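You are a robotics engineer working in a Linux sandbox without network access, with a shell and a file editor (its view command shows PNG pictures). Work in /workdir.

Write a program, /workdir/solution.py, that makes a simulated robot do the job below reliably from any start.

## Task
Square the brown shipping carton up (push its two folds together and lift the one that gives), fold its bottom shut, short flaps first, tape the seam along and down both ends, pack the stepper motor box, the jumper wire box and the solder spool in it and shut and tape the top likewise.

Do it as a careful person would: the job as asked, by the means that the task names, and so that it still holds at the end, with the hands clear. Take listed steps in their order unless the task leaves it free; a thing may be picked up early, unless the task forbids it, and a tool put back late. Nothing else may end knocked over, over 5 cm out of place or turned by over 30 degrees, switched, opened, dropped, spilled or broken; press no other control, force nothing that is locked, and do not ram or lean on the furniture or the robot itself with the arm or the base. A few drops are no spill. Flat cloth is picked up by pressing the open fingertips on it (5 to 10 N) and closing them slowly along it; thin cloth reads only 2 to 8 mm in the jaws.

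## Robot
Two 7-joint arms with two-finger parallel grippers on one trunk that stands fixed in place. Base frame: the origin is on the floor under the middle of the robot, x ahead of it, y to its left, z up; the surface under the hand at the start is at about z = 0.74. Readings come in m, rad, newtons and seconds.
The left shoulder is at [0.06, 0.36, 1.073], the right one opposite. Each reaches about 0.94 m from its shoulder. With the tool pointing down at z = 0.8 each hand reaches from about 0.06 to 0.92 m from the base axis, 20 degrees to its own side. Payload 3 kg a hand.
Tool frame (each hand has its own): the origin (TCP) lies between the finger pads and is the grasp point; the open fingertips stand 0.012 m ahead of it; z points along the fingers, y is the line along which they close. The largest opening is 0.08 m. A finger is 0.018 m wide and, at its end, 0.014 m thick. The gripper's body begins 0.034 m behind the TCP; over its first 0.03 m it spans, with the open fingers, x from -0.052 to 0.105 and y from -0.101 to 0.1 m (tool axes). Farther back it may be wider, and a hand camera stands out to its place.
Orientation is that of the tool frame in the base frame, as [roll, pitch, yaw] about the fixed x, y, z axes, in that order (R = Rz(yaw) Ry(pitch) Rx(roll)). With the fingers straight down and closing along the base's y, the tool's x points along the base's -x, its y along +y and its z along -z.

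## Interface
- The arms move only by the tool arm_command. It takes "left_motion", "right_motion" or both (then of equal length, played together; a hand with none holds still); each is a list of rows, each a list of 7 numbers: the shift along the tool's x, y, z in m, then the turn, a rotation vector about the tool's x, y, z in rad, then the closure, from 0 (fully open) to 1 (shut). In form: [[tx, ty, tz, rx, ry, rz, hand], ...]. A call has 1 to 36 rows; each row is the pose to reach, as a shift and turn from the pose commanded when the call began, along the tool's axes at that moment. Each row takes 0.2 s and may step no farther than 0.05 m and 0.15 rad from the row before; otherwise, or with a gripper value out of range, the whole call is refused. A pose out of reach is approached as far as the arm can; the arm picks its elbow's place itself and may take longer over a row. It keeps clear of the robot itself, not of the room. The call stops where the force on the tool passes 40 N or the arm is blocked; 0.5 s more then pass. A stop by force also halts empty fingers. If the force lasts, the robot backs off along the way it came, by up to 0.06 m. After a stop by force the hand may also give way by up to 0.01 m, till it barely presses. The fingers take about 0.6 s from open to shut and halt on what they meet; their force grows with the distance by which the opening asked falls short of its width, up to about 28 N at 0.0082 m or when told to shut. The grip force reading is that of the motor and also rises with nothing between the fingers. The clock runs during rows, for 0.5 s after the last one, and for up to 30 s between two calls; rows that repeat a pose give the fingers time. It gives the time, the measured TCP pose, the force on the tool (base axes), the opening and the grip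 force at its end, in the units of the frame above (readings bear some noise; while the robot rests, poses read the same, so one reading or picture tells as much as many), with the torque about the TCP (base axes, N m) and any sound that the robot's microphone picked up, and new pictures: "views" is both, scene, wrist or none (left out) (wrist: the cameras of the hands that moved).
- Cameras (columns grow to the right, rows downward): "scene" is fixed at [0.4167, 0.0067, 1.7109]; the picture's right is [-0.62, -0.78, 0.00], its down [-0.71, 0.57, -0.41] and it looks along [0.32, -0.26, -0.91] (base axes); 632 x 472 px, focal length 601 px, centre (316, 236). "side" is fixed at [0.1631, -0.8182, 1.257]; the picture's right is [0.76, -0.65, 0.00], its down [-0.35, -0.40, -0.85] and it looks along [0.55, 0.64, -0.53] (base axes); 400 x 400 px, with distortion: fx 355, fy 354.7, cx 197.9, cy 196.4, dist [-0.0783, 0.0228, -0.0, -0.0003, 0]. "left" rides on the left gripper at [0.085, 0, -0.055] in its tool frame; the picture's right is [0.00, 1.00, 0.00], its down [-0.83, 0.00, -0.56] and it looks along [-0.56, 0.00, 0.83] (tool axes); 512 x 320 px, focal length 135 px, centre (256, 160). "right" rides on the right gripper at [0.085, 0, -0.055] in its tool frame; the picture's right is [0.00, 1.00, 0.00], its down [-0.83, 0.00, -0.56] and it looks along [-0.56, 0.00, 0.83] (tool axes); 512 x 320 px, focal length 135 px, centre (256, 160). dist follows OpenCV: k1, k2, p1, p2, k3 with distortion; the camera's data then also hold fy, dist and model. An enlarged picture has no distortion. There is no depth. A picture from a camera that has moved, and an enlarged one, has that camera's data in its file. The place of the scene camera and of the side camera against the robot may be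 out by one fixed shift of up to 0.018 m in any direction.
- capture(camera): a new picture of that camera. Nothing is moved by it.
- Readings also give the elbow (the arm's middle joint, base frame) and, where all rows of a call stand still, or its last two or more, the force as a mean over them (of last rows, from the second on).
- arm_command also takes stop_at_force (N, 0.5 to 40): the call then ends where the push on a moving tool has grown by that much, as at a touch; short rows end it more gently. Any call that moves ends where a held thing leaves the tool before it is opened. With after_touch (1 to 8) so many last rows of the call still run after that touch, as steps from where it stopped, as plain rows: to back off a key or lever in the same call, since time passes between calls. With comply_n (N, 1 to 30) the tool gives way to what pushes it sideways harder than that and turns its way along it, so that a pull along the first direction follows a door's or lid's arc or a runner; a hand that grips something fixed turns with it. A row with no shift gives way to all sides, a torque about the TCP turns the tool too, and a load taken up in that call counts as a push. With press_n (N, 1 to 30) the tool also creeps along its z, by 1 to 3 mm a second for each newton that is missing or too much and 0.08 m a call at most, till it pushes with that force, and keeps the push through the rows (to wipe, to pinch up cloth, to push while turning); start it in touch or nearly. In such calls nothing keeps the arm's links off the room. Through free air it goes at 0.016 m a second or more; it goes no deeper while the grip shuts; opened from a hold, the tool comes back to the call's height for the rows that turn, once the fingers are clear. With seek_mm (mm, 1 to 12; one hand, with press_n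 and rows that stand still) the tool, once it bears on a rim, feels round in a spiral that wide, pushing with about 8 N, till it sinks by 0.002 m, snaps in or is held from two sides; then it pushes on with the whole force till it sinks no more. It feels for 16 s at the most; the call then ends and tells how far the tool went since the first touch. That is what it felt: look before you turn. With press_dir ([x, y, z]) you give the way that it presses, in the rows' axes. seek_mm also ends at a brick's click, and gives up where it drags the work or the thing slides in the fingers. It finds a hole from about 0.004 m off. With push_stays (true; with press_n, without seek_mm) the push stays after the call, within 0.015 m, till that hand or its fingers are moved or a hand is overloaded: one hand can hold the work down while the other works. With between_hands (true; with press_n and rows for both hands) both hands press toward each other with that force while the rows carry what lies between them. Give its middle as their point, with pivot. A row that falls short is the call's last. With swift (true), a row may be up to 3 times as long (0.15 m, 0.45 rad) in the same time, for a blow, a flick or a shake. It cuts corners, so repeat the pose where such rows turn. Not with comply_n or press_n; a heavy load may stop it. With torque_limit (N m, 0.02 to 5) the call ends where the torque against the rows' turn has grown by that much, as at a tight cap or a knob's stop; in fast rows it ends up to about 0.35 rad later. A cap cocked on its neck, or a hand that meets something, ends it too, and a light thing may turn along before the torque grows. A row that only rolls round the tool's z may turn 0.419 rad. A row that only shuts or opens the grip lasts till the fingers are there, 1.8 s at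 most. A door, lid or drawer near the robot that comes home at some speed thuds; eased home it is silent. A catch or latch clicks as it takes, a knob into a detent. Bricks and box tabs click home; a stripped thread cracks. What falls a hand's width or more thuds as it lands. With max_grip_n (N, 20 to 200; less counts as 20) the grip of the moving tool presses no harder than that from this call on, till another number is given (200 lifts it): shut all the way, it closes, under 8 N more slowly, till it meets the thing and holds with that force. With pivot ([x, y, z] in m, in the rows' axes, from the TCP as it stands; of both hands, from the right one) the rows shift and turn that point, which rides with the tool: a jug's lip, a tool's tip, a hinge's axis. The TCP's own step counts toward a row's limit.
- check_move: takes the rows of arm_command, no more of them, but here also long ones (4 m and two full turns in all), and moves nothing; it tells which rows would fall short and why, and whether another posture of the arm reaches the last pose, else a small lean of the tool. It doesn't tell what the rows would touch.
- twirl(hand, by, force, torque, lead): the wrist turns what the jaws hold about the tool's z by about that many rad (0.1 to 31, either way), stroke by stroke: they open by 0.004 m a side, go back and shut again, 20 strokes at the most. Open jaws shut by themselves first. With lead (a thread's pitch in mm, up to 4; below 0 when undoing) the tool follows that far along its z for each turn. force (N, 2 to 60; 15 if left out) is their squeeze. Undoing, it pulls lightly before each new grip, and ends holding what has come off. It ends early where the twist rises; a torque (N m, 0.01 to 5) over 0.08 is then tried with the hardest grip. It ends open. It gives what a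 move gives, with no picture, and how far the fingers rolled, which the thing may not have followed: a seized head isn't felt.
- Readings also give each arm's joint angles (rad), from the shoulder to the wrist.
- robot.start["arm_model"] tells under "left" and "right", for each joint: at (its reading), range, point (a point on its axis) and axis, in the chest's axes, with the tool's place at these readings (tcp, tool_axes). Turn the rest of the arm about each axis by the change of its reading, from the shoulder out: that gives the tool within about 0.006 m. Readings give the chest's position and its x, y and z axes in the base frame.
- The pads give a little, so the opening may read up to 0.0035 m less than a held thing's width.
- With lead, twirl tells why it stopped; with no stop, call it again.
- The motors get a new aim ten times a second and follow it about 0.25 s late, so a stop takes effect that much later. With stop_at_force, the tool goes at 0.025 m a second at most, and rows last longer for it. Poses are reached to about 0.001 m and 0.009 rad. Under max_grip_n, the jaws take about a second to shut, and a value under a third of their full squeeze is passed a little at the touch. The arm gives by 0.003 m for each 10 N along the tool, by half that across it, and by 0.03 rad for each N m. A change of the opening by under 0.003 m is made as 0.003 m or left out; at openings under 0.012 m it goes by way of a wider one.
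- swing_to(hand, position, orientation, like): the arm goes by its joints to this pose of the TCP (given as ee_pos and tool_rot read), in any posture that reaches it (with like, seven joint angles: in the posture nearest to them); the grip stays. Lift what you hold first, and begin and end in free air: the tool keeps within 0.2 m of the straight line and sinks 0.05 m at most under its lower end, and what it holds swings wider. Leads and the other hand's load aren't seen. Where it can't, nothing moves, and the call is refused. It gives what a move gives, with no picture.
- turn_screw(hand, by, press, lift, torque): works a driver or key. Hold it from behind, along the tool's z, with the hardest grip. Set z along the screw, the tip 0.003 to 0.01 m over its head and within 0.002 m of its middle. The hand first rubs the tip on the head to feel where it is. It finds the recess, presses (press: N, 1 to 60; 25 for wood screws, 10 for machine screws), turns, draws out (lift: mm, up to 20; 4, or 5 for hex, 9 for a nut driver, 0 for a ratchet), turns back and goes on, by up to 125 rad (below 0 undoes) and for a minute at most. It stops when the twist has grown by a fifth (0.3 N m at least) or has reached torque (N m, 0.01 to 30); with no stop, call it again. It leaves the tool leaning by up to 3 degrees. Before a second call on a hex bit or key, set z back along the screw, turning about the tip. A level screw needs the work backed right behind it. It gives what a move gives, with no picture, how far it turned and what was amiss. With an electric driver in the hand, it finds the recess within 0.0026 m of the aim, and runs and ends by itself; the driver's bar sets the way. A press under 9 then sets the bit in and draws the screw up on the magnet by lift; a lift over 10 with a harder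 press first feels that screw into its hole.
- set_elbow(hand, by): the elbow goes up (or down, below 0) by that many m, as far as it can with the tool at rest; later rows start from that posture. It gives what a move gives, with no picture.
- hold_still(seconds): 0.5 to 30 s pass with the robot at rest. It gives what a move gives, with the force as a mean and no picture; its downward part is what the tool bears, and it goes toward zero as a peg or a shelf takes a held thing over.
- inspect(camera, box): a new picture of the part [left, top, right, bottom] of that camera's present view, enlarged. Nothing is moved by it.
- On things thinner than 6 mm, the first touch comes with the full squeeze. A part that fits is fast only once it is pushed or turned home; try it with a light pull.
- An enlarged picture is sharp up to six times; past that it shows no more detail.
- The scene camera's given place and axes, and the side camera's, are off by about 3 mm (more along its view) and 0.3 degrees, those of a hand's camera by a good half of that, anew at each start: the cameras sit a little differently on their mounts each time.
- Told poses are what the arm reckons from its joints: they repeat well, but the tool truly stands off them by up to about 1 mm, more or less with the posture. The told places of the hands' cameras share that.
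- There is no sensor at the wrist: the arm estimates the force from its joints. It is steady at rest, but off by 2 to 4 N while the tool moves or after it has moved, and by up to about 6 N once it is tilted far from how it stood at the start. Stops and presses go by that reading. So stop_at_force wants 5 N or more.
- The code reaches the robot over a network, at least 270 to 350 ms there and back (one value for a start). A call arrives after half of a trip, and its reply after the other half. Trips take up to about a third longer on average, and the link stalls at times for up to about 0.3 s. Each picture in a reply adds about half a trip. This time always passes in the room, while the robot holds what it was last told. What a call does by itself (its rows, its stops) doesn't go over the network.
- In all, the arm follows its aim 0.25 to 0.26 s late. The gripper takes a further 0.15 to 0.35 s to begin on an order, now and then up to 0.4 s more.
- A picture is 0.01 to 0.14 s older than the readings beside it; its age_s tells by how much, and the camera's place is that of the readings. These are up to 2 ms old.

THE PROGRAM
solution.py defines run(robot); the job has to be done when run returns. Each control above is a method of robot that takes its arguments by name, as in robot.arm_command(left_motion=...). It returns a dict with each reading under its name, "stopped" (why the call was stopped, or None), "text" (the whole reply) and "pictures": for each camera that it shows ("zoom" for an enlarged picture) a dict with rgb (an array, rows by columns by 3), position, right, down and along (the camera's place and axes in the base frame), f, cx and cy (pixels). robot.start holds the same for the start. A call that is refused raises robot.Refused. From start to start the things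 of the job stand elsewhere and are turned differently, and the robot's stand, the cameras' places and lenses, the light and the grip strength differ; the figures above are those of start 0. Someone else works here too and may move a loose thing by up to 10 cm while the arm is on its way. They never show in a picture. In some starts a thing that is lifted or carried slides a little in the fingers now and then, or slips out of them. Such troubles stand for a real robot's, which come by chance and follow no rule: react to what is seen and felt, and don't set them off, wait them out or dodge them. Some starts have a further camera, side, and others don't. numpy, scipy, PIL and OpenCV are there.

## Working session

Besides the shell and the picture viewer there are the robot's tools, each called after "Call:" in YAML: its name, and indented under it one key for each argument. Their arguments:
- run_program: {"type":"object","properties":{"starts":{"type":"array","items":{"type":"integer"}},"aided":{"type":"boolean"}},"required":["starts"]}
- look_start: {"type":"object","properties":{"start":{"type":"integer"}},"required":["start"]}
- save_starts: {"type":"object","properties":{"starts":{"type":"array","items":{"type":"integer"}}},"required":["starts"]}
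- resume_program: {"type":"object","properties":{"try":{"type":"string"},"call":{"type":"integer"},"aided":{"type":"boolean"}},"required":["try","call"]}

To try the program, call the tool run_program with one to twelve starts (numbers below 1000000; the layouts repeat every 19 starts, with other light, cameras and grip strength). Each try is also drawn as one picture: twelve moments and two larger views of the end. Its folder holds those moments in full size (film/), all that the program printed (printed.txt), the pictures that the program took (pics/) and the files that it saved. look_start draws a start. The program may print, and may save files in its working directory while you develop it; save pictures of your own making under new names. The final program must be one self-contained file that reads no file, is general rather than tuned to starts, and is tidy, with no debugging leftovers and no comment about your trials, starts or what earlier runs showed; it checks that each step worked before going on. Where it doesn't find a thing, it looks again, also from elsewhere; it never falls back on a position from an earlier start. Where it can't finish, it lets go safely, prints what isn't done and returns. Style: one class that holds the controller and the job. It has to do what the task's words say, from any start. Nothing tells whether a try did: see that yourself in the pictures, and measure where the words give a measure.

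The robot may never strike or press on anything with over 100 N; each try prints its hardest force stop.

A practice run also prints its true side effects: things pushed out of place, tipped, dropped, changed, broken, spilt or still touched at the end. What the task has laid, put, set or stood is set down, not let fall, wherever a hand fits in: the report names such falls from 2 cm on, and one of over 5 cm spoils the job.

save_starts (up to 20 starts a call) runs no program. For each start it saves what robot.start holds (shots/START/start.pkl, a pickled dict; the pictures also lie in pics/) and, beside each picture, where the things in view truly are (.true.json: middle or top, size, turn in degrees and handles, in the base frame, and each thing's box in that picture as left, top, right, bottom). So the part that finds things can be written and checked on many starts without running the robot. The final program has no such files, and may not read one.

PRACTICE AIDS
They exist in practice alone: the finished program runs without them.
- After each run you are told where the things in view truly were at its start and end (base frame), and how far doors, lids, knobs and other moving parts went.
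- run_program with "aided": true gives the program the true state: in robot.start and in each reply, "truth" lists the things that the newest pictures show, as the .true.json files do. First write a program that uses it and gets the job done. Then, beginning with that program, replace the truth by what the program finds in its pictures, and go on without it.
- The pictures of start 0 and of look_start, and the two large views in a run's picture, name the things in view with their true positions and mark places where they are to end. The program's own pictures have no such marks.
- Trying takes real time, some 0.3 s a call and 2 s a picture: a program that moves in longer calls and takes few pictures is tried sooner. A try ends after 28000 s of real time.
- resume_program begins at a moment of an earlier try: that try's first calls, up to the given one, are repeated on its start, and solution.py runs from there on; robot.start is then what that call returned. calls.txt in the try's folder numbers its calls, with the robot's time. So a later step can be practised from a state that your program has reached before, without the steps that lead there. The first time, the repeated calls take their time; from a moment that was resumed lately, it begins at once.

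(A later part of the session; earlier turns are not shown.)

```bash
cd /workdir; cat src/4_steps.py
```

```text
    # ------------------------------------------------------------------ the flat carton

    def drag_flat(self, centre, goal):
        """Slides the flat carton to the goal under the right hand's open fingertips."""
        press, end = centre + Z * 0.019, goal + Z * 0.019
        self.move(right=(press + Z * 0.15, down(0), 0))
        self.confirm()
        self.move(right=[(press + Z * 0.04,), (press + Z * 0.012, None, None, 0.07), (press, None, None, 0.015)])
        self.move(right=[(end,), (end + Z * 0.12,)], speed=0.12)

    def turn_flat(self, centre, angle):
        """Slides and turns the flat carton along its path under both hands' fingertips."""
        path = flat_path(centre, angle)
        middle = (path[0][1] + path[-1][1]) / 2

        def hands(place, turn, height):
            return [(place + rot(Z, turn - middle) @ Y * side * 0.1 + Z * height, down(turn - middle - side * 90), 0.7)
                    for side in SIDES.values()]

        self.move_both([hands(*path[0], 0.15), hands(*path[0], 0.09)])
        self.confirm()
        self.move_both(paced(0.1, hands(*path[0], 0.031)) + paced(0.015, hands(*path[0], 0.0195)))
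        self.move_both([hands(*pose, 0.0195) for pose in path[1:]], speed=0.1)
        self.move_both([hands(*path[-1], 0.15)])

    def square_up(self, centre, angle, risen=0):
        """Pushes the two folds together, lifts the right one and bends the creases past square.

        centre is that of the carton when flat, risen the angle by which its short walls stand already.
        """
        u = rot(Z, angle) @ X
        across = np.cross(Z, u)
        fixed = centre + u * FLAT_LENGTH / 2
        crease = fixed - u * 0.22
        upright = frame(-Z, u), frame(-Z, -u)

        def beside(clear, height):
            return [(centre + side * u * (FLAT_LENGTH / 2 + clear) + Z * height, axes, 0.3)
                    for side, axes in zip(SIDES.values(), upright)]

        def hands(wall, push=0.0):
            give = u * push / 2400
            tilt = rot(across, np.interp(wall, [20, 45], [0, 22]))
            room = max(0, 0.019 - 0.068 * cos(wall) / sin(wall)) + max(0, wall - 112) * 0.0012
            stop = fixed + u * (0.018 + room) - give + Z * 0.003 + tilt @ (Z * TIP - u * FINGER_WIDTH / 2)
            lean = rot(across, np.interp(wall, [55, 105], [0, 35]))
            fold = crease - u * (0.15 * cos(wall) + CARD * sin(wall)) + give + Z * (CARD + WIDTH * sin(wall))
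            depth = np.interp(wall, [30, 80], [0.005, 0.017])
            return (stop, tilt @ upright[0]), (fold + lean @ (Z * (TIP - depth) - u * FINGER_WIDTH / 2), lean @ upright[1])

        if risen:
            for clear, height in ((0.04, 0.15), (0.03, 0)):
                self.move_both([[(tcp + side * u * clear + Z * height, axes, 0.3)
                                 for side, (tcp, axes) in zip(SIDES.values(), hands(risen))]])
        else:
            self.move_both([beside(0.025, 0.15), beside(0.025, 0.08)])
            self.confirm()
            self.move_both([beside(0.025, 0.04)] + paced(0.05, beside(0.025, 0.015), beside(0.007, 0.015)))
            self.move_both([hands(2, 28)], speed=0.02)
            self.move_both([hands(wall, 28) for wall in range(3, 12)], speed=0.04)
        self.move_both([hands(wall, max(2, 28 * (12 / wall) ** 1.6)) for wall in range(min(max(12, risen), 60), 61, 2)], speed=0.05)
        self.move_both([hands(wall) for wall in (*range(63, 114, 3), *range(114, 135, 2))], speed=0.08)
        self.call('hold_still', seconds=2)
        self.move(right=[(hands(wall)[1][0] + Z * 0.0006 * (134 - wall),) for wall in range(134, 85, -4)], speed=0.1)
        self.move(left=self.shifted('left', u * 0.04 + Z * 0.2) + (upright[0],),
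                  right=self.shifted('right', Z * 0.04 - u * 0.09) + (upright[1],))

    # ------------------------------------------------------------------ turning the carton

    def roll_over(self, centre, yaw, half, hold, goal, last_yaw, swing, lean):
        """Takes the carton between both hands and rolls it a quarter turn away from the robot.

        half is half its size between the hands, hold the point pressed as seen from its centre,
        goal where that centre is set down and swing the height that it needs on the way.
        """
        def hands(middle, turn, roll, clear):
            axes = rot(Z, turn) @ rot(Y, roll)
            poses = []
            for side in SIDES.values():
                tool = frame(-side * Y * cos(lean) + X * sin(lean), -X)
                tcp = touching(hold + side * Y * (half + clear), side * Y, tool, 0.55)
                poses.append((middle + axes @ tcp, axes @ tool, 0.55))
            return poses

        high = [np.r_[point[:2], TABLE + swing] for point in (centre, goal)]
        self.move_both([hands(centre + Z * 0.1, yaw, 0, 0.07)])
        self.confirm()
        self.move_both([hands(centre, yaw, 0, 0.025)])
        free = self.force('left') - self.force('right')
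        self.move_both([hands(centre, yaw, 0, -0.004)], speed=0.04)
        if (self.force('left') - self.force('right') - free) @ rot(Z, yaw) @ Y < 6:
            raise RuntimeError('the carton is not between the hands')
        self.move_both([hands(high[0], yaw, 0, -0.004)], speed=0.1)
        self.move_both([hands(high[0] + (high[1] - high[0]) * part, yaw + (last_yaw - yaw) * part, 90 * part, -0.004)
                        for part in np.linspace(0, 1, 14)[1:]] + [hands(goal + Z * 0.012, last_yaw, 90, -0.004)], speed=0.15)
        self.move_both([hands(goal, last_yaw, 90, -0.004), hands(goal, last_yaw, 90, 0.006)], speed=0.03)
        self.move_both([hands(goal, last_yaw, 90, 0.04), hands(goal + Z * 0.1, last_yaw, 90, 0.07)])

    def swivel(self, centre, yaw, rim):
        """Lifts the carton by its short flaps, which holds it square, and turns it round to the station."""
        def hands(part, height, closure):
            turn, middle = yaw + (STATION_YAW - yaw) * part, centre + (STATION - centre) * part
            return [(middle + rot(Z, turn) @ (side * (X * LENGTH / 2 - Y * 0.015)) + Z * (rim - TABLE + height),
                     down(turn - side * 90), closure) for side in SIDES.values()]

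        self.move(**{hand: self.turning(hand, pose[0], yaw - SIDES[hand] * 90) for hand, pose in zip(SIDES, hands(0, 0.14, 0))})
        self.confirm()
        self.move_both([hands(0, 0.1, 0.4), hands(0, 0.056, 0.4)], speed=0.12)
        self.move_both([hands(0, 0.056, 1)] * 2, max_grip_n=20)
        self.move_both([hands(part, 0.066, 1) for part in np.linspace(0, 1, 12)], speed=0.1)
        self.move_both([hands(1, 0.056, 1)], speed=0.03)
        self.move_both([hands(1, 0.056, 0.6)] * 4 + [hands(1, 0.14, 0.6)])

    # ------------------------------------------------------------------ flaps

    def fold_short_flaps(self, centre, yaw, rim, hold=10, deep=(0.029, -0.036, -3)):
        """Pushes both short flaps in, and so far down that they stay level. The hands stand askew to fit between the long flaps."""
        def hands(inward, height, lean=6):
            poses = []
            for side in SIDES.values():
                tool = rot(Z, yaw) @ rot(Y, side * lean) @ rot(X, -side * 9) @ down(-38 - side * 90)
                tips = np.array([side * (LENGTH / 2 - inward), -side * 0.012, rim - TABLE - CARD + height])
                poses.append((centre + rot(Z, yaw) @ tips - tool @ Z * TIP, tool, 1))
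            return poses

        self.move(**{hand: self.turning(hand, pose[0], yaw - 38 - SIDES[hand] * 90, -10) + [pose] * 5
                     for hand, pose in zip(SIDES, hands(-0.04, 0.14))})
        self.confirm()
        self.move_both([hands(-0.04, 0.05)], speed=0.12)
        self.move_both([hands(-0.02, 0.05), hands(0.01, 0.045), hands(0.036, 0.035), hands(0.039, 0)], speed=0.06)
        self.move_both([hands(0.039, -0.022), hands(0.034, -0.032, 2), hands(*deep)], speed=0.03, turn=0.15)
        self.call('hold_still', seconds=hold)
        self.peek('scene')
        self.move_both([hands(0.039, -0.02), hands(0.036, 0.02), hands(0.02, 0.12)], speed=0.15)

    def on_long_flaps(self, centre, yaw, rim, angle, reach, tool, face, push=0.0, closure=0.0):
        """Both hands on the outer (face 1) or inner (face -1) faces of the long flaps."""
        axes = rot(Z, yaw)
        poses = []
        for side in SIDES.values():
            along = Z * cos(angle) - side * Y * sin(angle)
            normal = face * (side * Y * cos(angle) + Z * sin(angle))
            point = side * Y * WIDTH / 2 + Z * (rim - TABLE) + along * reach + normal * (CARD / 2 - push / STIFFNESS)
            poses.append((centre + axes @ touching(point, normal, tool(side), closure), axes @ tool(side), closure))
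        return poses

    def spread_long_flaps(self, centre, yaw, rim):
        """Bends both long flaps outwards, so that a hand fits into the carton."""
        def hands(angle, reach=0.06, push=0.0):
            return self.on_long_flaps(centre, yaw, rim, angle, reach, lambda side: down(-side * 90, -20), -1, push)

        self.move_both([hands(9, 0.14)])
        self.confirm()
        self.move_both([hands(17, 0.058)])
        self.move_both([hands(angle, 0.056, 5) for angle in range(0, -111, -10)], speed=0.08)
        self.move_both([hands(-70), hands(-35), hands(-25, 0.14)], speed=0.15)

    def fold_long_flaps(self, centre, yaw, rim, first):
        """Pushes both long flaps from the angle first until they lie shut."""
        def hands(angle, push=0.0):
            pitch = np.interp(angle, [60, 90], [60, 55])
            reach = np.interp(angle, [0, 30, 60, 90], [0.06, 0.055, 0.045, 0.04])
            return self.on_long_flaps(centre, yaw, rim, angle, reach, lambda side: down(side * 90, pitch), 1, push)

        self.move_both([[(p + Z * 0.1, axes, closure) for p, axes, closure in hands(first, -130)]])
        self.confirm()
        self.move_both([hands(first, -70)])
        self.move_both([hands(angle, 3) for angle in np.linspace(first, 30, 10)], speed=0.07)
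        self.move_both([hands(angle, 8) for angle in range(40, 91, 10)], speed=0.06)
        self.move_both([hands(90, -130), [(p + Z * 0.1,) for p, _, _ in hands(10, -130)]], speed=0.15)

    def hold_flaps_shut(self, centre, yaw, rim):
        """The left hand presses both long flaps shut at the carton's near end."""
        axes = down(yaw, -8)
        tcp = touching(centre + rot(Z, yaw) @ X * -0.09 + Z * (rim - TABLE + CARD / 2), Z, axes, 0)
        self.move(left=(tcp + Z * 0.11, axes, 0))
        self.confirm()
        self.move(left=(tcp + Z * 0.055,))
        self.move(left=[(tcp + Z * height, None, closure) for height, closure in (
            (0.042, 0.15), (0.032, 0.3), (0.02, 0.4), (-0.005, 0.45))], speed=0.035)

    # ------------------------------------------------------------------ tape

    def take_gun(self, place, yaw):
        """Grips the gun's handle and lifts it. Tells whether it is still in the hand."""
        grip = place + rot(Z, yaw) @ GUN_GRIP + Z * GUN_HEIGHT
        self.move(right=[(grip + Z * 0.03, down(yaw), 0.2), (grip, None, None, 0.06)])
        self.seize('right', 200)
        return self.carry('right', [(grip + Z * 0.02, None, None, 0.05), (grip + Z * 0.09, None, None, 0.12), (GUN_WAY,)])

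    def put_gun_back(self):
        place, yaw = self.gun
        grip = place + rot(Z, yaw) @ GUN_GRIP + Z * GUN_HEIGHT
        if self.carry('right', [(GUN_WAY, down(yaw)), (grip + Z * 0.09,)]):
            self.carry('right', [(grip + Z * 0.015, None, None, 0.06), (grip, None, None, 0.025)])
        self.release('right', 0.2)
        self.move(right=self.shifted('right', Z * 0.12))

    def run_tape(self, centre, yaw, rim, slant):
        """Rolls tape up the far wall, along the seam and down the near wall, and cuts it there."""
        axes = rot(Z, yaw)
        top = centre + Z * (rim - TABLE + CARD / 2)
        end, radius, sag = (LENGTH + CARD) / 2, ROLLER_RADIUS, 0.0

        def gun(along, height, tilt, aside=0.0):
            return gun_pose(centre, yaw, rim, along, height + sag, tilt, aside, slant)

        self.move(right=[gun(end + 0.035, 0.03, 0), gun(end + 0.03, -TAPE_TAIL, 0)])
        weight, self.heard = self.force('right')[2], ''
        for out in (0.002, -0.001, -0.004):
            self.move(right=[gun(end + out, -TAPE_TAIL, 0), gun(end + out, -0.015, 6)], speed=0.03)
            if 'rip' in self.heard:
                break
            self.move(right=[gun(end + 0.025, -0.015, 6), gun(end + 0.025, -TAPE_TAIL, 0)], speed=0.06)
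        else:
            raise RuntimeError('the tape does not take hold')
        self.move(right=[gun(end + 0.002, 0.004, 14), gun(end, radius, 18),
                         gun(end - 0.022, radius, 20), gun(end - 0.022, radius - 0.002, 20)], speed=0.03)
        sag = np.clip((self.force('right')[2] - weight - 7) / STIFFNESS, -0.003, 0.004)
        self.move(right=gun(end - 0.022, radius - 0.002, 20), speed=0.02)
        steady = axes @ down(-90, -35)
        edge = touching(top + axes @ np.array([0.02, WIDTH / 2 - 0.015, 0]), Z, steady, 0)
        self.move(left=[self.shifted('left', Z * 0.04 - axes @ X * 0.02), (top + axes @ np.array([-0.1, 0.14, 0.08]),),
                        (edge + axes @ Y * 0.06 + Z * 0.05, steady, 0), (edge + Z * 0.012,)])
        self.move(left=(edge - Z * 0.006,), speed=0.03)
        self.move(right=[gun(0.03, 0.008, 28), gun(0.04 - end, 0.007, 42), gun(-end, 0.007, 58)], speed=0.07)
        self.move(right=[gun(-end - out, height, 58) for out, height in (
            (0.008, 0.006), (0.016, 0.001), (0.016, -0.004), (0.003, -0.011), (0.002, -TAPE_TAIL))], speed=0.03)
        for out, tilt in ((0.006, 38), (0.004, 30), (0.002, 22)):
            self.move(right=gun(-end - out, -TAPE_TAIL, tilt), turn=0.3)
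            if 'snap' in self.heard:
                break
        self.move(right=[gun(-end - 0.04, -TAPE_TAIL, tilt) + (None, 0.06), gun(-end - 0.04, 0.03, 30), gun(0, 0.05, 0, -0.25)])
        self.move(left=[(edge + Z * 0.02,), (edge + axes @ Y * 0.06 + Z * 0.1,)])
```

```bash
cd /workdir; cat src/5_items.py src/6_job.py; cat dev/tail.py dev/build.sh dev/j.py; ls dev; ls tries 2>/dev/null | tail -20
```

```text
    # ------------------------------------------------------------------ the things to pack

    def things_besides(self, name):
        return [(*self.items[other], SIZES[other]) for other in self.items if other != name]

    def best_grasp(self, name, boxes, lean):
        """The left hand's easiest (yaw, lean) on a thing, or None."""
        place, yaw = self.items[name]
        room, yaw = max((ease('left', place + grip_height(name), yaw + turn, lean, boxes)
                         - abs(wrap(yaw + turn + 70)) / 1e5, yaw + turn) for turn in range(0, 360, SYMMETRY[name]))
        return (yaw, lean) if room > 0 else None

    def packing_grasp(self, name, ignored=None):
        """The grasp with which a thing can be packed when its turn has come, or None."""
        later = list(STACK)[list(STACK).index(name) + 1:]
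        boxes = [(*self.items[other], SIZES[other]) for other in later if other in self.items and other != ignored]
        return self.best_grasp(name, boxes + [OPEN_CARTON], STACK[name][2])

    def room_aside(self, name, places, yaw):
        """How far a thing at these places is from where the carton is turned about and worked on."""
        points = outline(name, places, yaw)
        lane = np.array([0.5, 0, TABLE]), 0, (0.36 if name == STEPPER else 0.28, 1, 0.1)
        turning = np.linalg.norm(points - STATION, axis=-1) - 0.148
        return np.min([turning] + [distance(points, box) for box in [lane] + self.flat_lane], axis=(0, -1))

    def in_the_way(self, name):
        """Whether a thing lies where the carton needs room, or where it can't be taken up for packing."""
        return self.room_aside(name, *self.items[name]) < 0.002 or not self.best_grasp(name, [OPEN_CARTON], STACK[name][2])

    def best_spot(self, name, boxes, lean, aside):
        """(merit, place, yaw) of a free spot where a thing can be set down with this lean and is easy to pack from."""
        places = np.array([(x, y, TABLE) for x in np.arange(0.55, 0.865, 0.01) for y in np.arange(-0.1, 0.215, 0.01)
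                           if x < BACKDROP_X - 0.025 or y > BACKDROP_Y + 0.03])
        order = list(STACK)
        later = [(*self.items[other], SIZES[other]) for other in order[order.index(name) + 1:]
                 if other in self.items and not (aside and self.in_the_way(other))]
        hands = [(self.items[other][0] + grip_height(other), down(*self.packing_grasp(other, name)))
                 for other in order[:order.index(name)] if other in self.items and self.packing_grasp(other, name)]
        tcp, best = places + grip_height(name), (-np.inf, None, None)
        for yaw in range(-195, 31, 15):
            room = np.min([distance(outline(name, places, yaw), box) for box in boxes], axis=(0, -1))
            needed = np.minimum.reduce([ease('left', tcp, yaw, lean, boxes), room - 0.008,
                                        ease('left', tcp, yaw, STACK[name][2], [OPEN_CARTON]) - 0.004])
            if aside:
                needed = np.minimum(needed, self.room_aside(name, places, yaw) - 0.006)
            wanted = np.min([ease('left', tcp, yaw, STACK[name][2], later + [OPEN_CARTON])]
                            + [2 * hand_clearance(point - places, axes, [(0 * Z, yaw, SIZES[name])]) - 0.004
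                               for point, axes in hands], axis=0)
            merit = (np.minimum(needed, 0.012) + np.clip(wanted, -0.02, 0.012) + 0.02 * (wanted > 0.004)
                     - np.linalg.norm(places[:, :2] - PARKING[name], axis=1) / 8)
            merit[needed <= 0] = -np.inf
            best = max(best, (merit.max(), places[merit.argmax()], yaw), key=lambda spot: spot[0])
        return best

    def plan_shift(self, name, carton, aside):
        """Which thing to carry with which grasp to which spot, past which boxes, to free the named one; or None."""
        apart = {other: np.linalg.norm(self.items[other][0] - self.items[name][0]) for other in self.items}
        for mover in sorted(apart, key=apart.get):
            rest = [(*self.items[other], SIZES[other]) for other in self.items if other not in (name, mover)] + [carton]
            boxes = self.things_besides(mover) + [carton]
            grasps = filter(None, (self.best_grasp(mover, boxes, lean) for lean in LEANS))
            if apart[mover] < 0.16 and any(self.best_grasp(name, rest, lean) for lean in LEANS):
                plans = [(*self.best_spot(mover, boxes, grasp[1], aside), grasp) for grasp in grasps]
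                _, place, yaw, grasp = max(plans, key=lambda plan: plan[0], default=(None,) * 4)
                if place is not None and (mover == name or np.linalg.norm(place - self.items[mover][0]) > 0.025):
                    return mover, grasp, (place, yaw), boxes
        return None

    def slide_nearer(self, name, boxes):
        """Draws a thing that can't be gripped where it lies to an easier place, under one hand's fingertips."""
        place, yaw = self.items[name]
        shifts = np.array([rot(Z, way) @ X * length for way in range(0, 360, 15) for length in (0.03, 0.06, 0.09, 0.12)])
        shifts = shifts[(place + shifts)[:, 1] < max(place[1], 0.21) + 0.001]
        tracks = place + shifts[:, None] * np.linspace(0.2, 1, 5)[:, None]
        room = np.min([distance(outline(name, tracks, yaw), box) for box in boxes], axis=(0, 2, 3))
        gain = np.max([ease('left', place + shifts + grip_height(name), yaw + turn, lean, boxes)
                       for turn, lean in product(range(0, 360, SYMMETRY[name]), (0, 25))], axis=0)
        shift = shifts[np.argmax(np.minimum(room, 0.005) * 20 + gain - np.linalg.norm(shifts, axis=1) / 50)]
        point = place + unit(shift) * 0.012 + Z * SIZES[name][2]
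        merit, hand, turn, lean = max(
            (ease(hand, point + Z * TIP + np.outer([0, 1], shift), turn, lean, boxes, 0.1).min() - lean / 1e4
             - 0.01 * (hand == 'right'), hand, turn, lean) for hand, turn, lean in product(SIDES, range(0, 360, 15), (0, 20, 35, 45)))
        if merit < -0.018:
            raise RuntimeError(f'the {name} is out of reach')
        press = touching(point, Z, down(turn, lean), 0.85) - Z * 0.003
        self.move_hand(hand, self.turning(hand, press + Z * 0.2, turn, lean) + [(press + Z * 0.07, None, 0.85)])
        self.expect(name, place, yaw)
        self.confirm([hand])
        self.move_hand(hand, [(press + Z * 0.012, None, None, 0.07), (press, None, None, 0.015),
                              (press + shift, None, None, 0.05), (press + shift + Z * 0.2,)])
        self.items[name] = place + shift, yaw

    def take_item(self, name, yaw, lean):
        """Looks at a thing from close by, grips it and lifts it a little."""
        place, first = self.items[name]
        self.move(left=self.turning('left', np.r_[place[:2], CARRY_HEIGHT], yaw, lean)
                  + [(place + grip_height(name) + Z * 0.065, None, 0)])
        (x, y, seen), sure = self.measure(partial(placed, HUES[name]), (*place[:2], first), first_steps(name), ['left'])
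        turn = wrap(seen - first, SYMMETRY[name])
        if sure < 0.45 or np.hypot(x - place[0], y - place[1]) > 0.012 or abs(turn) > 10:
            raise RuntimeError(f'the {name} has been moved')
        self.items[name] = np.array([x, y, TABLE]), seen
        tcp = self.items[name][0] + grip_height(name)
        self.move(left=[(tcp + Z * 0.065, down(yaw + turn, lean)), (tcp + Z * 0.03,), (tcp, None, None, 0.06)])
        self.taken = tcp, yaw + turn, lean
        self.seize('left', 20)
        self.carry_item([(tcp + Z * 0.02, None, None, 0.05)])

    def carry_item(self, path):
        if not self.carry('left', path):
            raise RuntimeError('the thing is no longer in the fingers')

    def set_down(self, tcp):
        """Lowers the thing in the left hand until it stands, and lets go of it."""
        self.move(left=(tcp - Z * 0.006,), speed=0.02, stop_at_force=6, may_stop=True)
        self.release('left', 0)
        self.move(left=[self.shifted('left', Z * 0.03) + (None, None, 0.08), (np.r_[tcp[:2], CARRY_HEIGHT],)])

    def put_item_back(self):
        tcp, yaw, lean = self.taken
        above = np.r_[self.aim['left'][0][:2], CARRY_HEIGHT]
        if self.carry('left', [(above,)] + self.turning('left', np.r_[tcp[:2], CARRY_HEIGHT], yaw, lean, lean, above)
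                      + [(tcp + Z * 0.02, None, None, 0.1)]):
            self.set_down(tcp)

    def shift_item(self, name, grasp, spot, boxes):
        """Carries a thing to a spot, no higher than it has to."""
        self.take_item(name, *grasp)
        start, end = self.items[name][0], spot[0]
        track = np.linspace(start, end, 30)
        in_line = [box[2][2] for box in boxes if distance(track, box).min() < 0.13]
        lift = grip_height(name) + Z * (max(in_line, default=0) + 0.018)
        turn = spot[1] - grasp[0]
        self.carry_item([(start + lift,)] + self.turning('left', end + lift, spot[1], grasp[1], grasp[1], start + lift)
                        + [(end + grip_height(name) + Z * 0.015, None, None, 0.1)])
        self.set_down(end + grip_height(name))
        self.items[name] = end, self.items[name][1] + turn

    def make_way(self, name, carton, aside):
        """Makes one move towards getting a thing out of the carton's way, or to where it can be taken up."""
        plan = self.plan_shift(name, carton, aside)
        if plan:
            self.shift_item(*plan)
        else:
            self.slide_nearer(name, self.things_besides(name) + [carton])

    def lower_into(self, name):
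        """Carries the thing in the left hand into the carton."""
        across, floor, lean = STACK[name]
        centre, yaw = self.carton
        above = np.r_[self.aim['left'][0][:2], CARRY_HEIGHT]
        tcp = centre + rot(Z, yaw) @ Y * across + Z * floor + grip_height(name)
        self.carry_item([(above,)] + self.turning('left', np.r_[tcp[:2], CARRY_HEIGHT], yaw - 90, lean, lean, above))
        self.carry_item([(tcp + Z * 0.07, None, None, 0.15), (tcp + Z * 0.025, None, None, 0.04)])
        self.set_down(tcp)

    # ------------------------------------------------------------------ the job
    # Each stage first looks. It tells True if it sees its work done, and otherwise works on it.

    def lay_ready(self):
        """Moves the things out of the way, and then the flat carton into place."""
        centre, angle = self.flat = self.find_flat(self.flat)
        self.align_scene_camera(centre, angle)
        path = flat_path(centre, angle)
        self.flat_lane = [(*pose, (FLAT_LENGTH, FLAT_WIDTH, 0.013)) for pose in path + flat_path(*path[-1])]
        self.items = {name: self.find(name, ['left'], self.items.get(name)) for name in STACK}
        self.go_home()
        self.expect(FLAT, centre, angle)
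        waiting = [name for name in STACK if self.in_the_way(name)]
        if waiting:
            self.make_way(waiting[0], self.flat_lane[0], aside=True)
        elif abs(angle - 90) < 6 and np.linalg.norm(centre - FLAT_PLACE) < 0.012:
            return True
        elif np.linalg.norm((centre - SHOULDER)[:2]) > 0.77:
            self.drag_flat(centre, TURNING_PLACE)
            self.flat = TURNING_PLACE, angle
        else:
            self.turn_flat(centre, angle)
            self.flat = path[-1]

    def square_carton(self):
        offset = X * (FLAT_LENGTH - LENGTH) / 2
        if self.lying is not None:
            middle, angle, wall = self.find_lying()
            if wall > 68:
                return True
            if wall > 12:
                return self.square_up(middle - rot(Z, angle) @ offset, angle, int(wall))
        if self.lay_ready():
            centre, angle = self.flat
            self.lying = (*(centre + rot(Z, angle) @ (offset + X * 0.015))[:2], angle, 80)
            self.square_up(centre, angle)

    def turn_bottom_up(self):
        if self.carton:
            with suppress(LookupError):
                return bool(self.find_standing(RIM_BOTTOM_UP, (0, 0)))
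        middle, angle, wall = self.find_lying()
        self.carton = None
        middle = middle - rot(Z, angle) @ X * WIDTH * cos(wall) / 2 + Z * 0.0785
        self.roll_over(middle, angle - 90, 0.113, Z * 0.042, STATION + Z * 0.126, 0, 0.165, 0)
        self.carton = STATION, 90

    def line_up(self):
        centre, yaw, skew, _, _ = self.find_standing(RIM_BOTTOM_UP, (0, 0))
        if abs(yaw - STATION_YAW) < 6 and abs(skew) < 6 and np.linalg.norm(centre - STATION) < 0.02:
            return True
        self.swivel(centre, yaw, RIM_BOTTOM_UP)
        self.carton = STATION, STATION_YAW

    def open_wide(self):
        centre, yaw, _, _, long = self.find_standing(RIM_UPRIGHT, (0, 0), (0, SPREAD))
        if long < -35:
            return True
        self.spread_long_flaps(centre, yaw, RIM_UPRIGHT)

    def shut_short_flaps(self, rim, long):
        centre, yaw, _, short, _ = self.find_standing(rim, (0, long), (88, long))
        if short > 55:
            return True
        self.fold_short_flaps(centre, yaw, rim)

    def shut_long_flaps(self, rim, long):
        centre, yaw, _, _, long = self.find_standing(rim, (88, long), (88, 42))
        if long > 25:
            return True
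        self.fold_long_flaps(centre, yaw, rim, int(long) - 6)

    def fetch_gun(self, centre, yaw, rim):
        """Brings the gun, straight in the jaws, to the carton's side. Gives its slant in them."""
        seen = self.gun
        for _ in range(6):
            rough = self.find(GUN, ['right'], seen)
            self.move(right=(rough[0] + rot(Z, rough[1]) @ GUN_GRIP + Z * 0.13, down(rough[1]), 0))
            seen = self.find(GUN, ['right'], rough)
            if np.linalg.norm(seen[0] + rot(Z, seen[1]) @ GUN_GRIP + Z * 0.13 - self.aim['right'][0]) > 0.02:
                continue
            self.gun = self.gun or seen
            if self.take_gun(*seen) and self.carry('right', [gun_pose(centre, yaw, rim, 0, 0.05, 0, aside=-0.25)]):
                slant = handle_slant(self.view('right'), self.cameras['right']['cast'])
                if slant is not None and abs(slant) < 8:
                    return slant
            self.put_gun_back()
        raise RuntimeError('the tape gun does not stay straight in the fingers')

    def tape_seam(self, rim):
        centre, yaw, _, _, long = self.find_standing(rim, (88, 40), (88, 88))
        if long > 75:
            return True
        self.hold_flaps_shut(centre, yaw, rim)
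        self.run_tape(centre, yaw, rim, self.fetch_gun(centre, yaw, rim))
        self.put_gun_back()

    def turn_upright(self):
        centre, yaw, *_ = self.find_standing(RIM_BOTTOM_UP, (90, 90))
        self.roll_over(centre + Z * 0.126, yaw, 0.078, 0 * Z, STATION + Z * 0.113, STATION_YAW, 0.182, 15)
        self.expect(ON_END, STATION, STATION_YAW)
        self.roll_over(STATION + Z * 0.113, STATION_YAW, 0.078, Z * 0.01 - X * 0.03, STATION + Z * 0.052, STATION_YAW, 0.14, 15)
        self.carton = STATION, STATION_YAW
        self.go_home()
        return bool(self.find_standing(RIM_UPRIGHT, (0, 0)))

    def pack(self, name):
        self.find_standing(RIM_UPRIGHT, (0, SPREAD))
        if name not in self.items:
            self.peek('scene')
            return True
        carton = self.sought(*self.found)[0][1]
        self.items = {other: self.find(other, ['scene', 'left'], self.items[other], carton) for other in self.items}
        self.go_home()
        grasp = self.packing_grasp(name)
        if not grasp:
            return self.make_way(name, OPEN_CARTON, aside=False)
        self.take_item(name, *grasp)
        self.lower_into(name)
        self.peek('left')
        del self.items[name]

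    def stages(self):
        closing = {rim: [(f"fold the {end}'s short flaps", partial(self.shut_short_flaps, rim, long)),
                         (f"fold the {end}'s long flaps", partial(self.shut_long_flaps, rim, long)),
                         (f'tape the {end}', partial(self.tape_seam, rim))]
                   for rim, long, end in ((RIM_BOTTOM_UP, 0, 'bottom'), (RIM_UPRIGHT, SPREAD, 'top'))}
        return [('square the carton up', self.square_carton),
                ('turn it bottom up', self.turn_bottom_up), ('line it up', self.line_up), *closing[RIM_BOTTOM_UP],
                ('turn it upright', self.turn_upright), ("open the top's long flaps", self.open_wide),
                *((f'pack the {name}', partial(self.pack, name)) for name in STACK), *closing[RIM_UPRIGHT]]

    def back_off(self):
        """Sets down what the hands hold and takes them clear."""
        if self.holds('right'):
            self.put_gun_back()
        if self.holds('left'):
            self.put_item_back()
        self.loaded.clear()
        self.move(**{hand: [(None, None, 0)] * 3 + [self.shifted(hand, Z * 0.1 * (self.aim[hand][0][2] < 1.03))] for hand in SIDES},
                  may_stop=True)
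        self.go_home()

    def see_through(self, stage):
        troubles = 0
        for _ in range(20):
            try:
                self.go_home()
                if stage():
                    return
            except (RuntimeError, self.robot.Refused) as trouble:
                print(f'Starting over, since {trouble}.')
                troubles += 1
                if troubles > 5:
                    break
                self.back_off()
        raise RuntimeError('it failed again and again')


# ======================= development harness =======================
import sys, pickle, traceback
np.set_printoptions(precision=4, suppress=True, linewidth=200)
LOG = open('log.txt', 'w')
def log(*a): print(*a, file=LOG, flush=True)
A = np.array
class Dev(CartonPacker):
    def __init__(s, robot):
        s.T = {}; s.stage_no = 0; s.n = RESUME.get('n', 0); s.states = {}; s.pend = None
        super().__init__(robot)
        s.__dict__.update(pickle.loads(RESUME['state']) if RESUME else {})
        s.note(robot.start)
        for c in s.cameras.values(): c.setdefault('shift', np.zeros(3))
    def note(s, o):
        for t in o.get('truth', []) or []: s.T[t['name'].replace('brown shipping carton', 'c')] = dict(t, n=s.n)
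    def save(s):
        s.states[s.n] = pickle.dumps({k: v for k, v in s.__dict__.items() if k not in ('robot', 'reading', 'T', 'n', 'states', 'pend', 'views', 'sought', 'vlog')})
        if s.pend:
            tag, hs, o = s.pend; s.pend = None
            extra = [l[:120] for l in o['text'].split('\n') if l and not l.startswith(('time_s', 'left_', 'right_', 'chest', 'left joints', 'right joints', 'stops so far'))]
            out = f"#{s.n} t{o['time_s']:.0f} {tag}"
            for h in hs:
                e = np.round((s.pose(h)[0] - s.aim[h][0]) * 1000).astype(int); q = A(o[h + '_joint angles'])
                lo, hi = A(s.robot.start.get('arm_model', LIM)[h]['range']).T if False else LIM
                m = np.minimum(q - lo, hi - q)
                out += f" |{h[0]} e{e.tolist()} F{np.round(o[h + '_force']).astype(int).tolist()}" + (f" gap{o[h + '_finger_gap'] * 1000:.1f}" if o[h + '_grasp_force'] > 5 else '') + (f" LIM q{np.round(q, 2).tolist()}" if m.min() < .15 else '')
            log(out.replace(', ', ','), *extra)
    def call(s, control, **k):
        s.save(); s.n += 1
        if s.n > RESUME.get('n', 0) + 680: raise SystemError('call cap')
        try: o = super().call(control, **k)
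        except Exception as e:
            log('#', s.n, 'REFUSED', control, str(e)[:300]); raise
        if o.get('pictures'): s.note(o)
        if control in ('arm_command', 'swing_to'):
            tag = [f.name for f in traceback.extract_stack() if f.name not in ('call', 'move', 'move_both', 'move_hand', 'swing', 'grip', '<listcomp>', '<lambda>')][-1]
            s.pend = (tag[:12], [h for h in SIDES if h + '_motion' in k or k.get('hand') == h], o)
        return o
    def finish(s):
        s.save(); pickle.dump(s.states, open('states.pkl', 'wb'))
    def peek(s, *cams, tag=''):
        n0 = s.n + 1
        for c in cams or ('scene',): s.call('capture', camera=c)
        new = {k: t for k, t in s.T.items() if t['n'] >= n0}
        log('   PEEK', s.n, tag, ' '.join(''.join(w[0] for w in k.split()[1:]) + ':%.0f' % t['now'] for k, t in sorted(new.items()) if 'now' in t),
            *[f"{k[:8]}:{t.get('centre', t.get('top'))} y{t.get('yaw')}" + (f" t{t['tilt']}" if t.get('tilt') else '') for k, t in new.items() if k == 'c inside' or ('I' in tag and k in SIZES) or ('G' in tag and 'tape' in k)])
        return new
    def true_flat(s):
        new = s.peek('scene')
        if 'c back wall' not in new: new.update(s.peek('right', 'left'))
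        a = A(new['c back wall']['pivot']); u = unit(np.cross(A(new['c back wall']['axis']) * [1, 1, 0], Z)); a[2] = TABLE
        log('   flat', a + .185 * u, np.degrees(np.arctan2(u[1], u[0])))
        return a + 0.185 * u, np.degrees(np.arctan2(u[1], u[0]))
    def true_box(s, near, tag=''):
        t = s.peek('scene', tag=tag)['c inside']
        return A([*t['top'][:2], TABLE]), near + wrap(t['yaw'] - near, 180)
    def true_side(s):
        new = s.peek('scene'); t = new['c inside']; a = wrap(t['yaw'] + 90, 180)
        c = A([*t['top'][:2], TABLE]) + rot(Z, a) @ A([.045, -.0765 * cos(180 - s.T['c back wall']['now']), 0])
        log('   side', c, a); return c, a
    def zoom(s, cam, p, size):
        if cam in SIDES or not hasattr(s, 'cam_' + cam):
            c = s.call('capture', camera=cam)['pictures'][cam]; setattr(s, 'cam_' + cam, dict(c, rgb=np.zeros(c['rgb'].shape[:2] + (0,))))
        c = getattr(s, 'cam_' + cam)
        d = A(p) - c['position']; z = d @ c['along']; u = c['cx'] + c['f'] * (d @ c['right']) / z; v = c['cy'] + c['f'] * (d @ c['down']) / z; r = c['f'] * size / z / 2
        H, W = c['rgb'].shape[:2]
        return s.call('inspect', camera=cam, box=[int(max(0, u - r)), int(max(0, v - r)), int(min(W, u + r)), int(min(H, v + r))])
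    def tr(s, model, found):
        """truth against a fit"""
        T = {k: t for k, t in s.T.items() if t['n'] >= s.n - 2}; fn = getattr(model, 'func', model).__name__
        try:
            if fn == 'placed':
                name = [k for k, v in [*LOOKS.items(), *HUES.items()] if v is model.args[0]][0]
                if name == FLAT:
                    w = T['c back wall']; a = A(w['pivot']); u = unit(np.cross(A(w['axis']) * [1, 1, 0], Z)); t = (*(a + .185 * u)[:2], np.degrees(np.arctan2(u[1], u[0]))); per = 180
                elif name == GUN: w = T['red tape gun']; t = (*w['handles'][0][:2], w['yaw']); per = 360
                elif name == ON_END: return name
                else: w = T[name]; t = (*w['centre'][:2], w['yaw'] - 90); per = 1 if name == SPOOL else 360
                extra = f" tilt{w['tilt']}" if w.get('tilt') else ''
            else:
                name = fn[:8]; per = 180; extra = ' T ' + ' '.join(''.join(w[0] for w in k.split()[1:]) + ':%.0f' % t['now'] for k, t in sorted(T.items()) if 'now' in t and (k == 'c back wall' or abs(t['now']) > 1.5 and 'flap' in k and abs(t['now'] - 90) > .7))
                ws = [t for k, t in T.items() if 'wall' in k]; b = T['c back wall']; c = T['c']
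                t = (*((A(b['centre']) + c['centre']) / 2)[:2], c['yaw'])
            return f"{name[:8]} err({(found[0] - t[0]) * 1e3:.0f},{(found[1] - t[1]) * 1e3:.0f},{wrap(found[2] - t[2], per):.1f}){extra}"
        except KeyError:
            if fn != 'placed' and 'c inside' in T:
                w = T['c inside']; return f"{name} err~({(found[0] - w['top'][0]) * 1e3:.0f},{(found[1] - w['top'][1]) * 1e3:.0f},{wrap(found[2] - w['yaw'], 180):.1f}){extra}"
            return name[:8] + (extra if fn != 'placed' else '')
    def measure(s, model, guess, steps, cameras, screens=()):
        f, q = super().measure(model, guess, steps, cameras, screens)
        who = traceback.extract_stack()[-2].name
        log(f"   m{s.n} {who[:4]} {''.join(c[0] for c in cameras)} q{q * 100:.0f} ({f[0]:.3f},{f[1]:.3f},{','.join('%.0f' % v for v in f[2:])}) d{np.hypot(*(f[:2] - np.atleast_2d(guess)[0][:2])) * 1e3:.0f}", s.tr(model, f))
        if os.environ.get('DRAW', '1'):
            ims = []
            for v in s.views:
                im = np.ascontiguousarray(v['rgb'][..., ::-1]); im[v['free'] == 0] //= 2
                for _, parts in model(*f): cv2.drawContours(im, cv2.findContours(silhouette(v, parts), cv2.RETR_LIST, cv2.CHAIN_APPROX_NONE)[0], -1, (0, 255, 255), 1)
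                ims.append(cv2.resize(im, (400, 250)))
            if ims: cv2.imwrite(f'm{s.n:03d}.jpg', np.hstack(ims))
        return f, q
    def search(s, model, rest, steps, camera, screens):
        f, q = super().search(model, rest, steps, camera, screens)
        log(f"   s{s.n} {camera} q{q * 100:.0f}", '' if f is None else f"({f[0]:.3f},{f[1]:.3f},{f[2]:.0f}) " + s.tr(model, f)); return f, q
    def job(s, last=99):
        if not s.cameras: s.go_home(); s.learn_cameras()
        st = s.stages()
        for i in range(s.stage_no, min(last, len(st))):
            s.stage_no = i; s.save(); log(f'== {i} {st[i][0]} @{s.n} t{s.reading["time_s"]:.0f}'); s.see_through(st[i][1])
            if s.heard: log('   heard', s.heard.replace('heard: ', '').replace(', ', '').replace('rip', 'r')[:80]); s.heard = ''
        s.stage_no = i + 1; log('== DONE', s.n)
import os, builtins
def print(*a, **k):
    if k: return builtins.print(*a, **k)
    log('!!', *a)
LIM = A([[-2.86, -1.73, -2.86, 0.1, -2.86, -0.58, -3.65], [2.86, 1.73, 2.86, 3.04, 2.86, 3.12, 2.08]])
def run(robot):
    b = Dev(robot)
    try: main(b)
    except Exception: log(traceback.format_exc()[-900:])
    finally: b.finish()
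#!/bin/bash
# build.sh exp.py [try call] : dev build of solution.py
cd /workdir
python3 - "$@" <<'P'
import sys,glob,pickle
s=''.join(open(f).read() for f in sorted(glob.glob('src/[0-9]_*.py')))
R={}
if len(sys.argv)>2:
    st=pickle.load(open(glob.glob(f'runs/{sys.argv[2]}*/states.pkl')[0],'rb')); n=int(sys.argv[3]); R={'n':n,'state':st[n]}
s+=f'\n\nRESUME={R!r}\n'+open('dev/tail.py').read()+open(sys.argv[1]).read()
open('solution.py','w').write(s); compile(s,'s','exec')
P
def main(b): b.job()
brief.py
brief.sh
build.sh
e1.py
e10.py
e11.py
e12.py
e13.py
e2.py
e20.py
e21.py
e3.py
e4.py
e5.py
e6.py
e7.py
e8.py
e9.py
ed.py
fake.py
j.py
kin.py
last.sh
lib.py
mk.sh
off.py
plan.py
steps.py
tail.py
vis.py
x1.py
x10.py
x11.py
x12.py
x13.py
x2.py
x3.py
x4.py
x5.py
x6.py
x7.py
x8.py
x9.py
```

```bash
cd /workdir; ls runs | tail -12; ls runs/052*; ls runs/052*/film; cat runs/052*/log.txt | tail -50
```

```text
047_start3
047_start7
048_start7
049_start1
049_start3
049_start4
049_start7
050_start7
051_start1
051_start3
051_start7
052_start1
calls.txt
film
film.png
log.txt
m364.jpg
m368.jpg
m381.jpg
m385.jpg
m398.jpg
m402.jpg
m415.jpg
m419.jpg
m429.jpg
m432.jpg
m436.jpg
m439.jpg
m441.jpg
m467.jpg
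pics
printed.txt
solution.py
states.pkl
00_0s.png
01_36s.png
02_74s.png
03_114s.png
04_162s.png
05_233s.png
06_328s.png
07_453s.png
08_601s.png
09_665s.png
10_705s.png
11_813s.png
#409 t699 go_home |l e[0,0,0] F[2,-3,-1] |r e[1,0,0] F[0,-1,-2]
#410 t702 go_home |l e[0,0,0] F[3,-2,0]
#411 t705 go_home |r e[0,0,0] F[1,0,-1]
   PEEK 412  btf:-56 bw:90 fbf:90 ftf:-56 lbf:90 ltf:96 lw:90 rtf:99 rw:90 c inside:[0.58, -0.04, 0.748] y23.0
== 12 fold the top's long flaps @412 t705
   m415 loca slr q87 (0.582,-0.040,23,-0,167,-56) d0 standing err(2,-0,0.2) T btf:-56 bw:90 ftf:-56 ltf:96 rtf:99
#416 t712 fold_long_fl |l e[0,0,0] F[2,-5,-5] |r e[0,0,1] F[1,1,0]
   m419 conf slr q86 (0.581,-0.041,23,-0,167,-56) d2 standing err(0,-1,0.2) T btf:-56 bw:90 ftf:-56 ltf:96 rtf:99
#420 t715 fold_long_fl |l e[0,0,-1] F[1,-6,-6] |r e[0,0,-1] F[0,1,-2]
#421 t718 fold_long_fl |l e[0,1,-1] F[-2,-1,-6] |r e[0,0,0] F[2,-2,0]
#422 t720 fold_long_fl |l e[1,-1,3] F[-2,-3,3] |r e[0,1,3] F[1,0,5]
#423 t722 fold_long_fl |l e[0,0,0] F[2,-4,-4] |r e[0,0,0] F[1,2,0]
#424 t724 go_home |l e[0,0,0] F[0,-5,-4] |r e[0,0,0] F[0,1,-1]
#425 t727 go_home |l e[0,0,0] F[2,-2,-2]
#426 t729 go_home |r e[0,0,0] F[1,-1,-2]
   m429 loca slr q92 (0.582,-0.040,23,-0,100,36) d0 standing err(2,-0,-0.2) T btf:36 bw:90 ftf:36 ltf:96 rtf:99
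== 13 tape the top @429 t729
   m432 loca slr q93 (0.582,-0.040,23,-0,101,36) d0 standing err(1,-0,-0.0) T btf:36 bw:90 ftf:36 ltf:96 rtf:99
#433 t736 hold_flaps_s |l e[1,1,0] F[2,-3,0]
   m436 conf slr q90 (0.582,-0.040,23,-0,101,36) d1 standing err(2,0,-0.0) T btf:36 bw:90 ftf:36 ltf:96 rtf:99
#437 t740 hold_flaps_s |l e[0,0,0] F[2,-2,0]
#438 t743 hold_flaps_s |l e[0,-1,5] F[2,0,10]
   m439 loca r q92 (0.550,-0.621,13) d1 tape gun
#440 t746 fetch_gun |r e[0,0,0] F[0,-1,-1]
   m441 loca r q92 (0.550,-0.622,12) d1 tape gun err(1,-0,0.4)
#442 t748 take_gun |r e[0,0,0] F[0,-1,0]
#443 t750 seize |r e[-1,0,0] F[-1,0,-1] gap22.1
#444 t754 carry |r e[1,-1,0] F[1,-1,-5] gap22.1
#445 t758 carry |r e[0,0,0] F[2,2,-4] gap22.1
#447 t761 run_tape |r e[-1,1,0] F[0,2,-4] gap22.1
#448 t765 run_tape |r e[1,0,1] F[8,4,-5] gap22.3 heard: rip, snap, rip, rip
#449 t769 run_tape |r e[-1,1,3] F[2,1,4] gap22.1 heard: rip, rip
#450 t770 run_tape |r e[-1,1,2] F[2,1,4] gap22.1
#451 t774 run_tape |l e[0,1,1] F[1,-3,-2]
#452 t775 run_tape |l e[0,0,6] F[-3,-2,12]
#453 t781 run_tape |r e[0,0,2] F[2,2,4] gap21.9 heard: rip, rip, rip, rip
#454 t785 run_tape |r e[-3,0,-1] F[-5,0,-2] gap22.3 heard: rip, rip, snap, rip
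#455 t787 run_tape |r e[-2,-1,0] F[-5,-1,-1] gap22.3 heard: snap
#456 t791 run_tape |r e[-1,0,0] F[2,2,-5] gap22.1
#457 t793 run_tape |l e[0,0,0] F[1,-4,-4]
#458 t797 carry |r e[-1,0,-1] F[0,-1,-5] gap22.1
#459 t800 carry |r e[0,0,1] F[0,0,-3] gap22.1
#460 t802 release |r e[0,0,0] F[0,-2,-1]
#461 t803 put_gun_back |r e[0,0,0] F[0,-1,-1]
#462 t805 go_home |l e[0,0,0] F[1,-5,-4] |r e[0,0,0] F[0,-1,-1]
#463 t809 go_home |l e[0,0,0] F[2,-3,-1]
#464 t811 go_home |r e[-1,1,0] F[0,-1,-1]
   m467 loca slr q97 (0.583,-0.040,23,-0,94,98) d1 standing err(2,-0,0.0) T btf:91 bw:90 ftf:91 ltf:96 rtf:99
   heard rsnaprrrrrrrrrrsnaprsnap
== DONE 467
```

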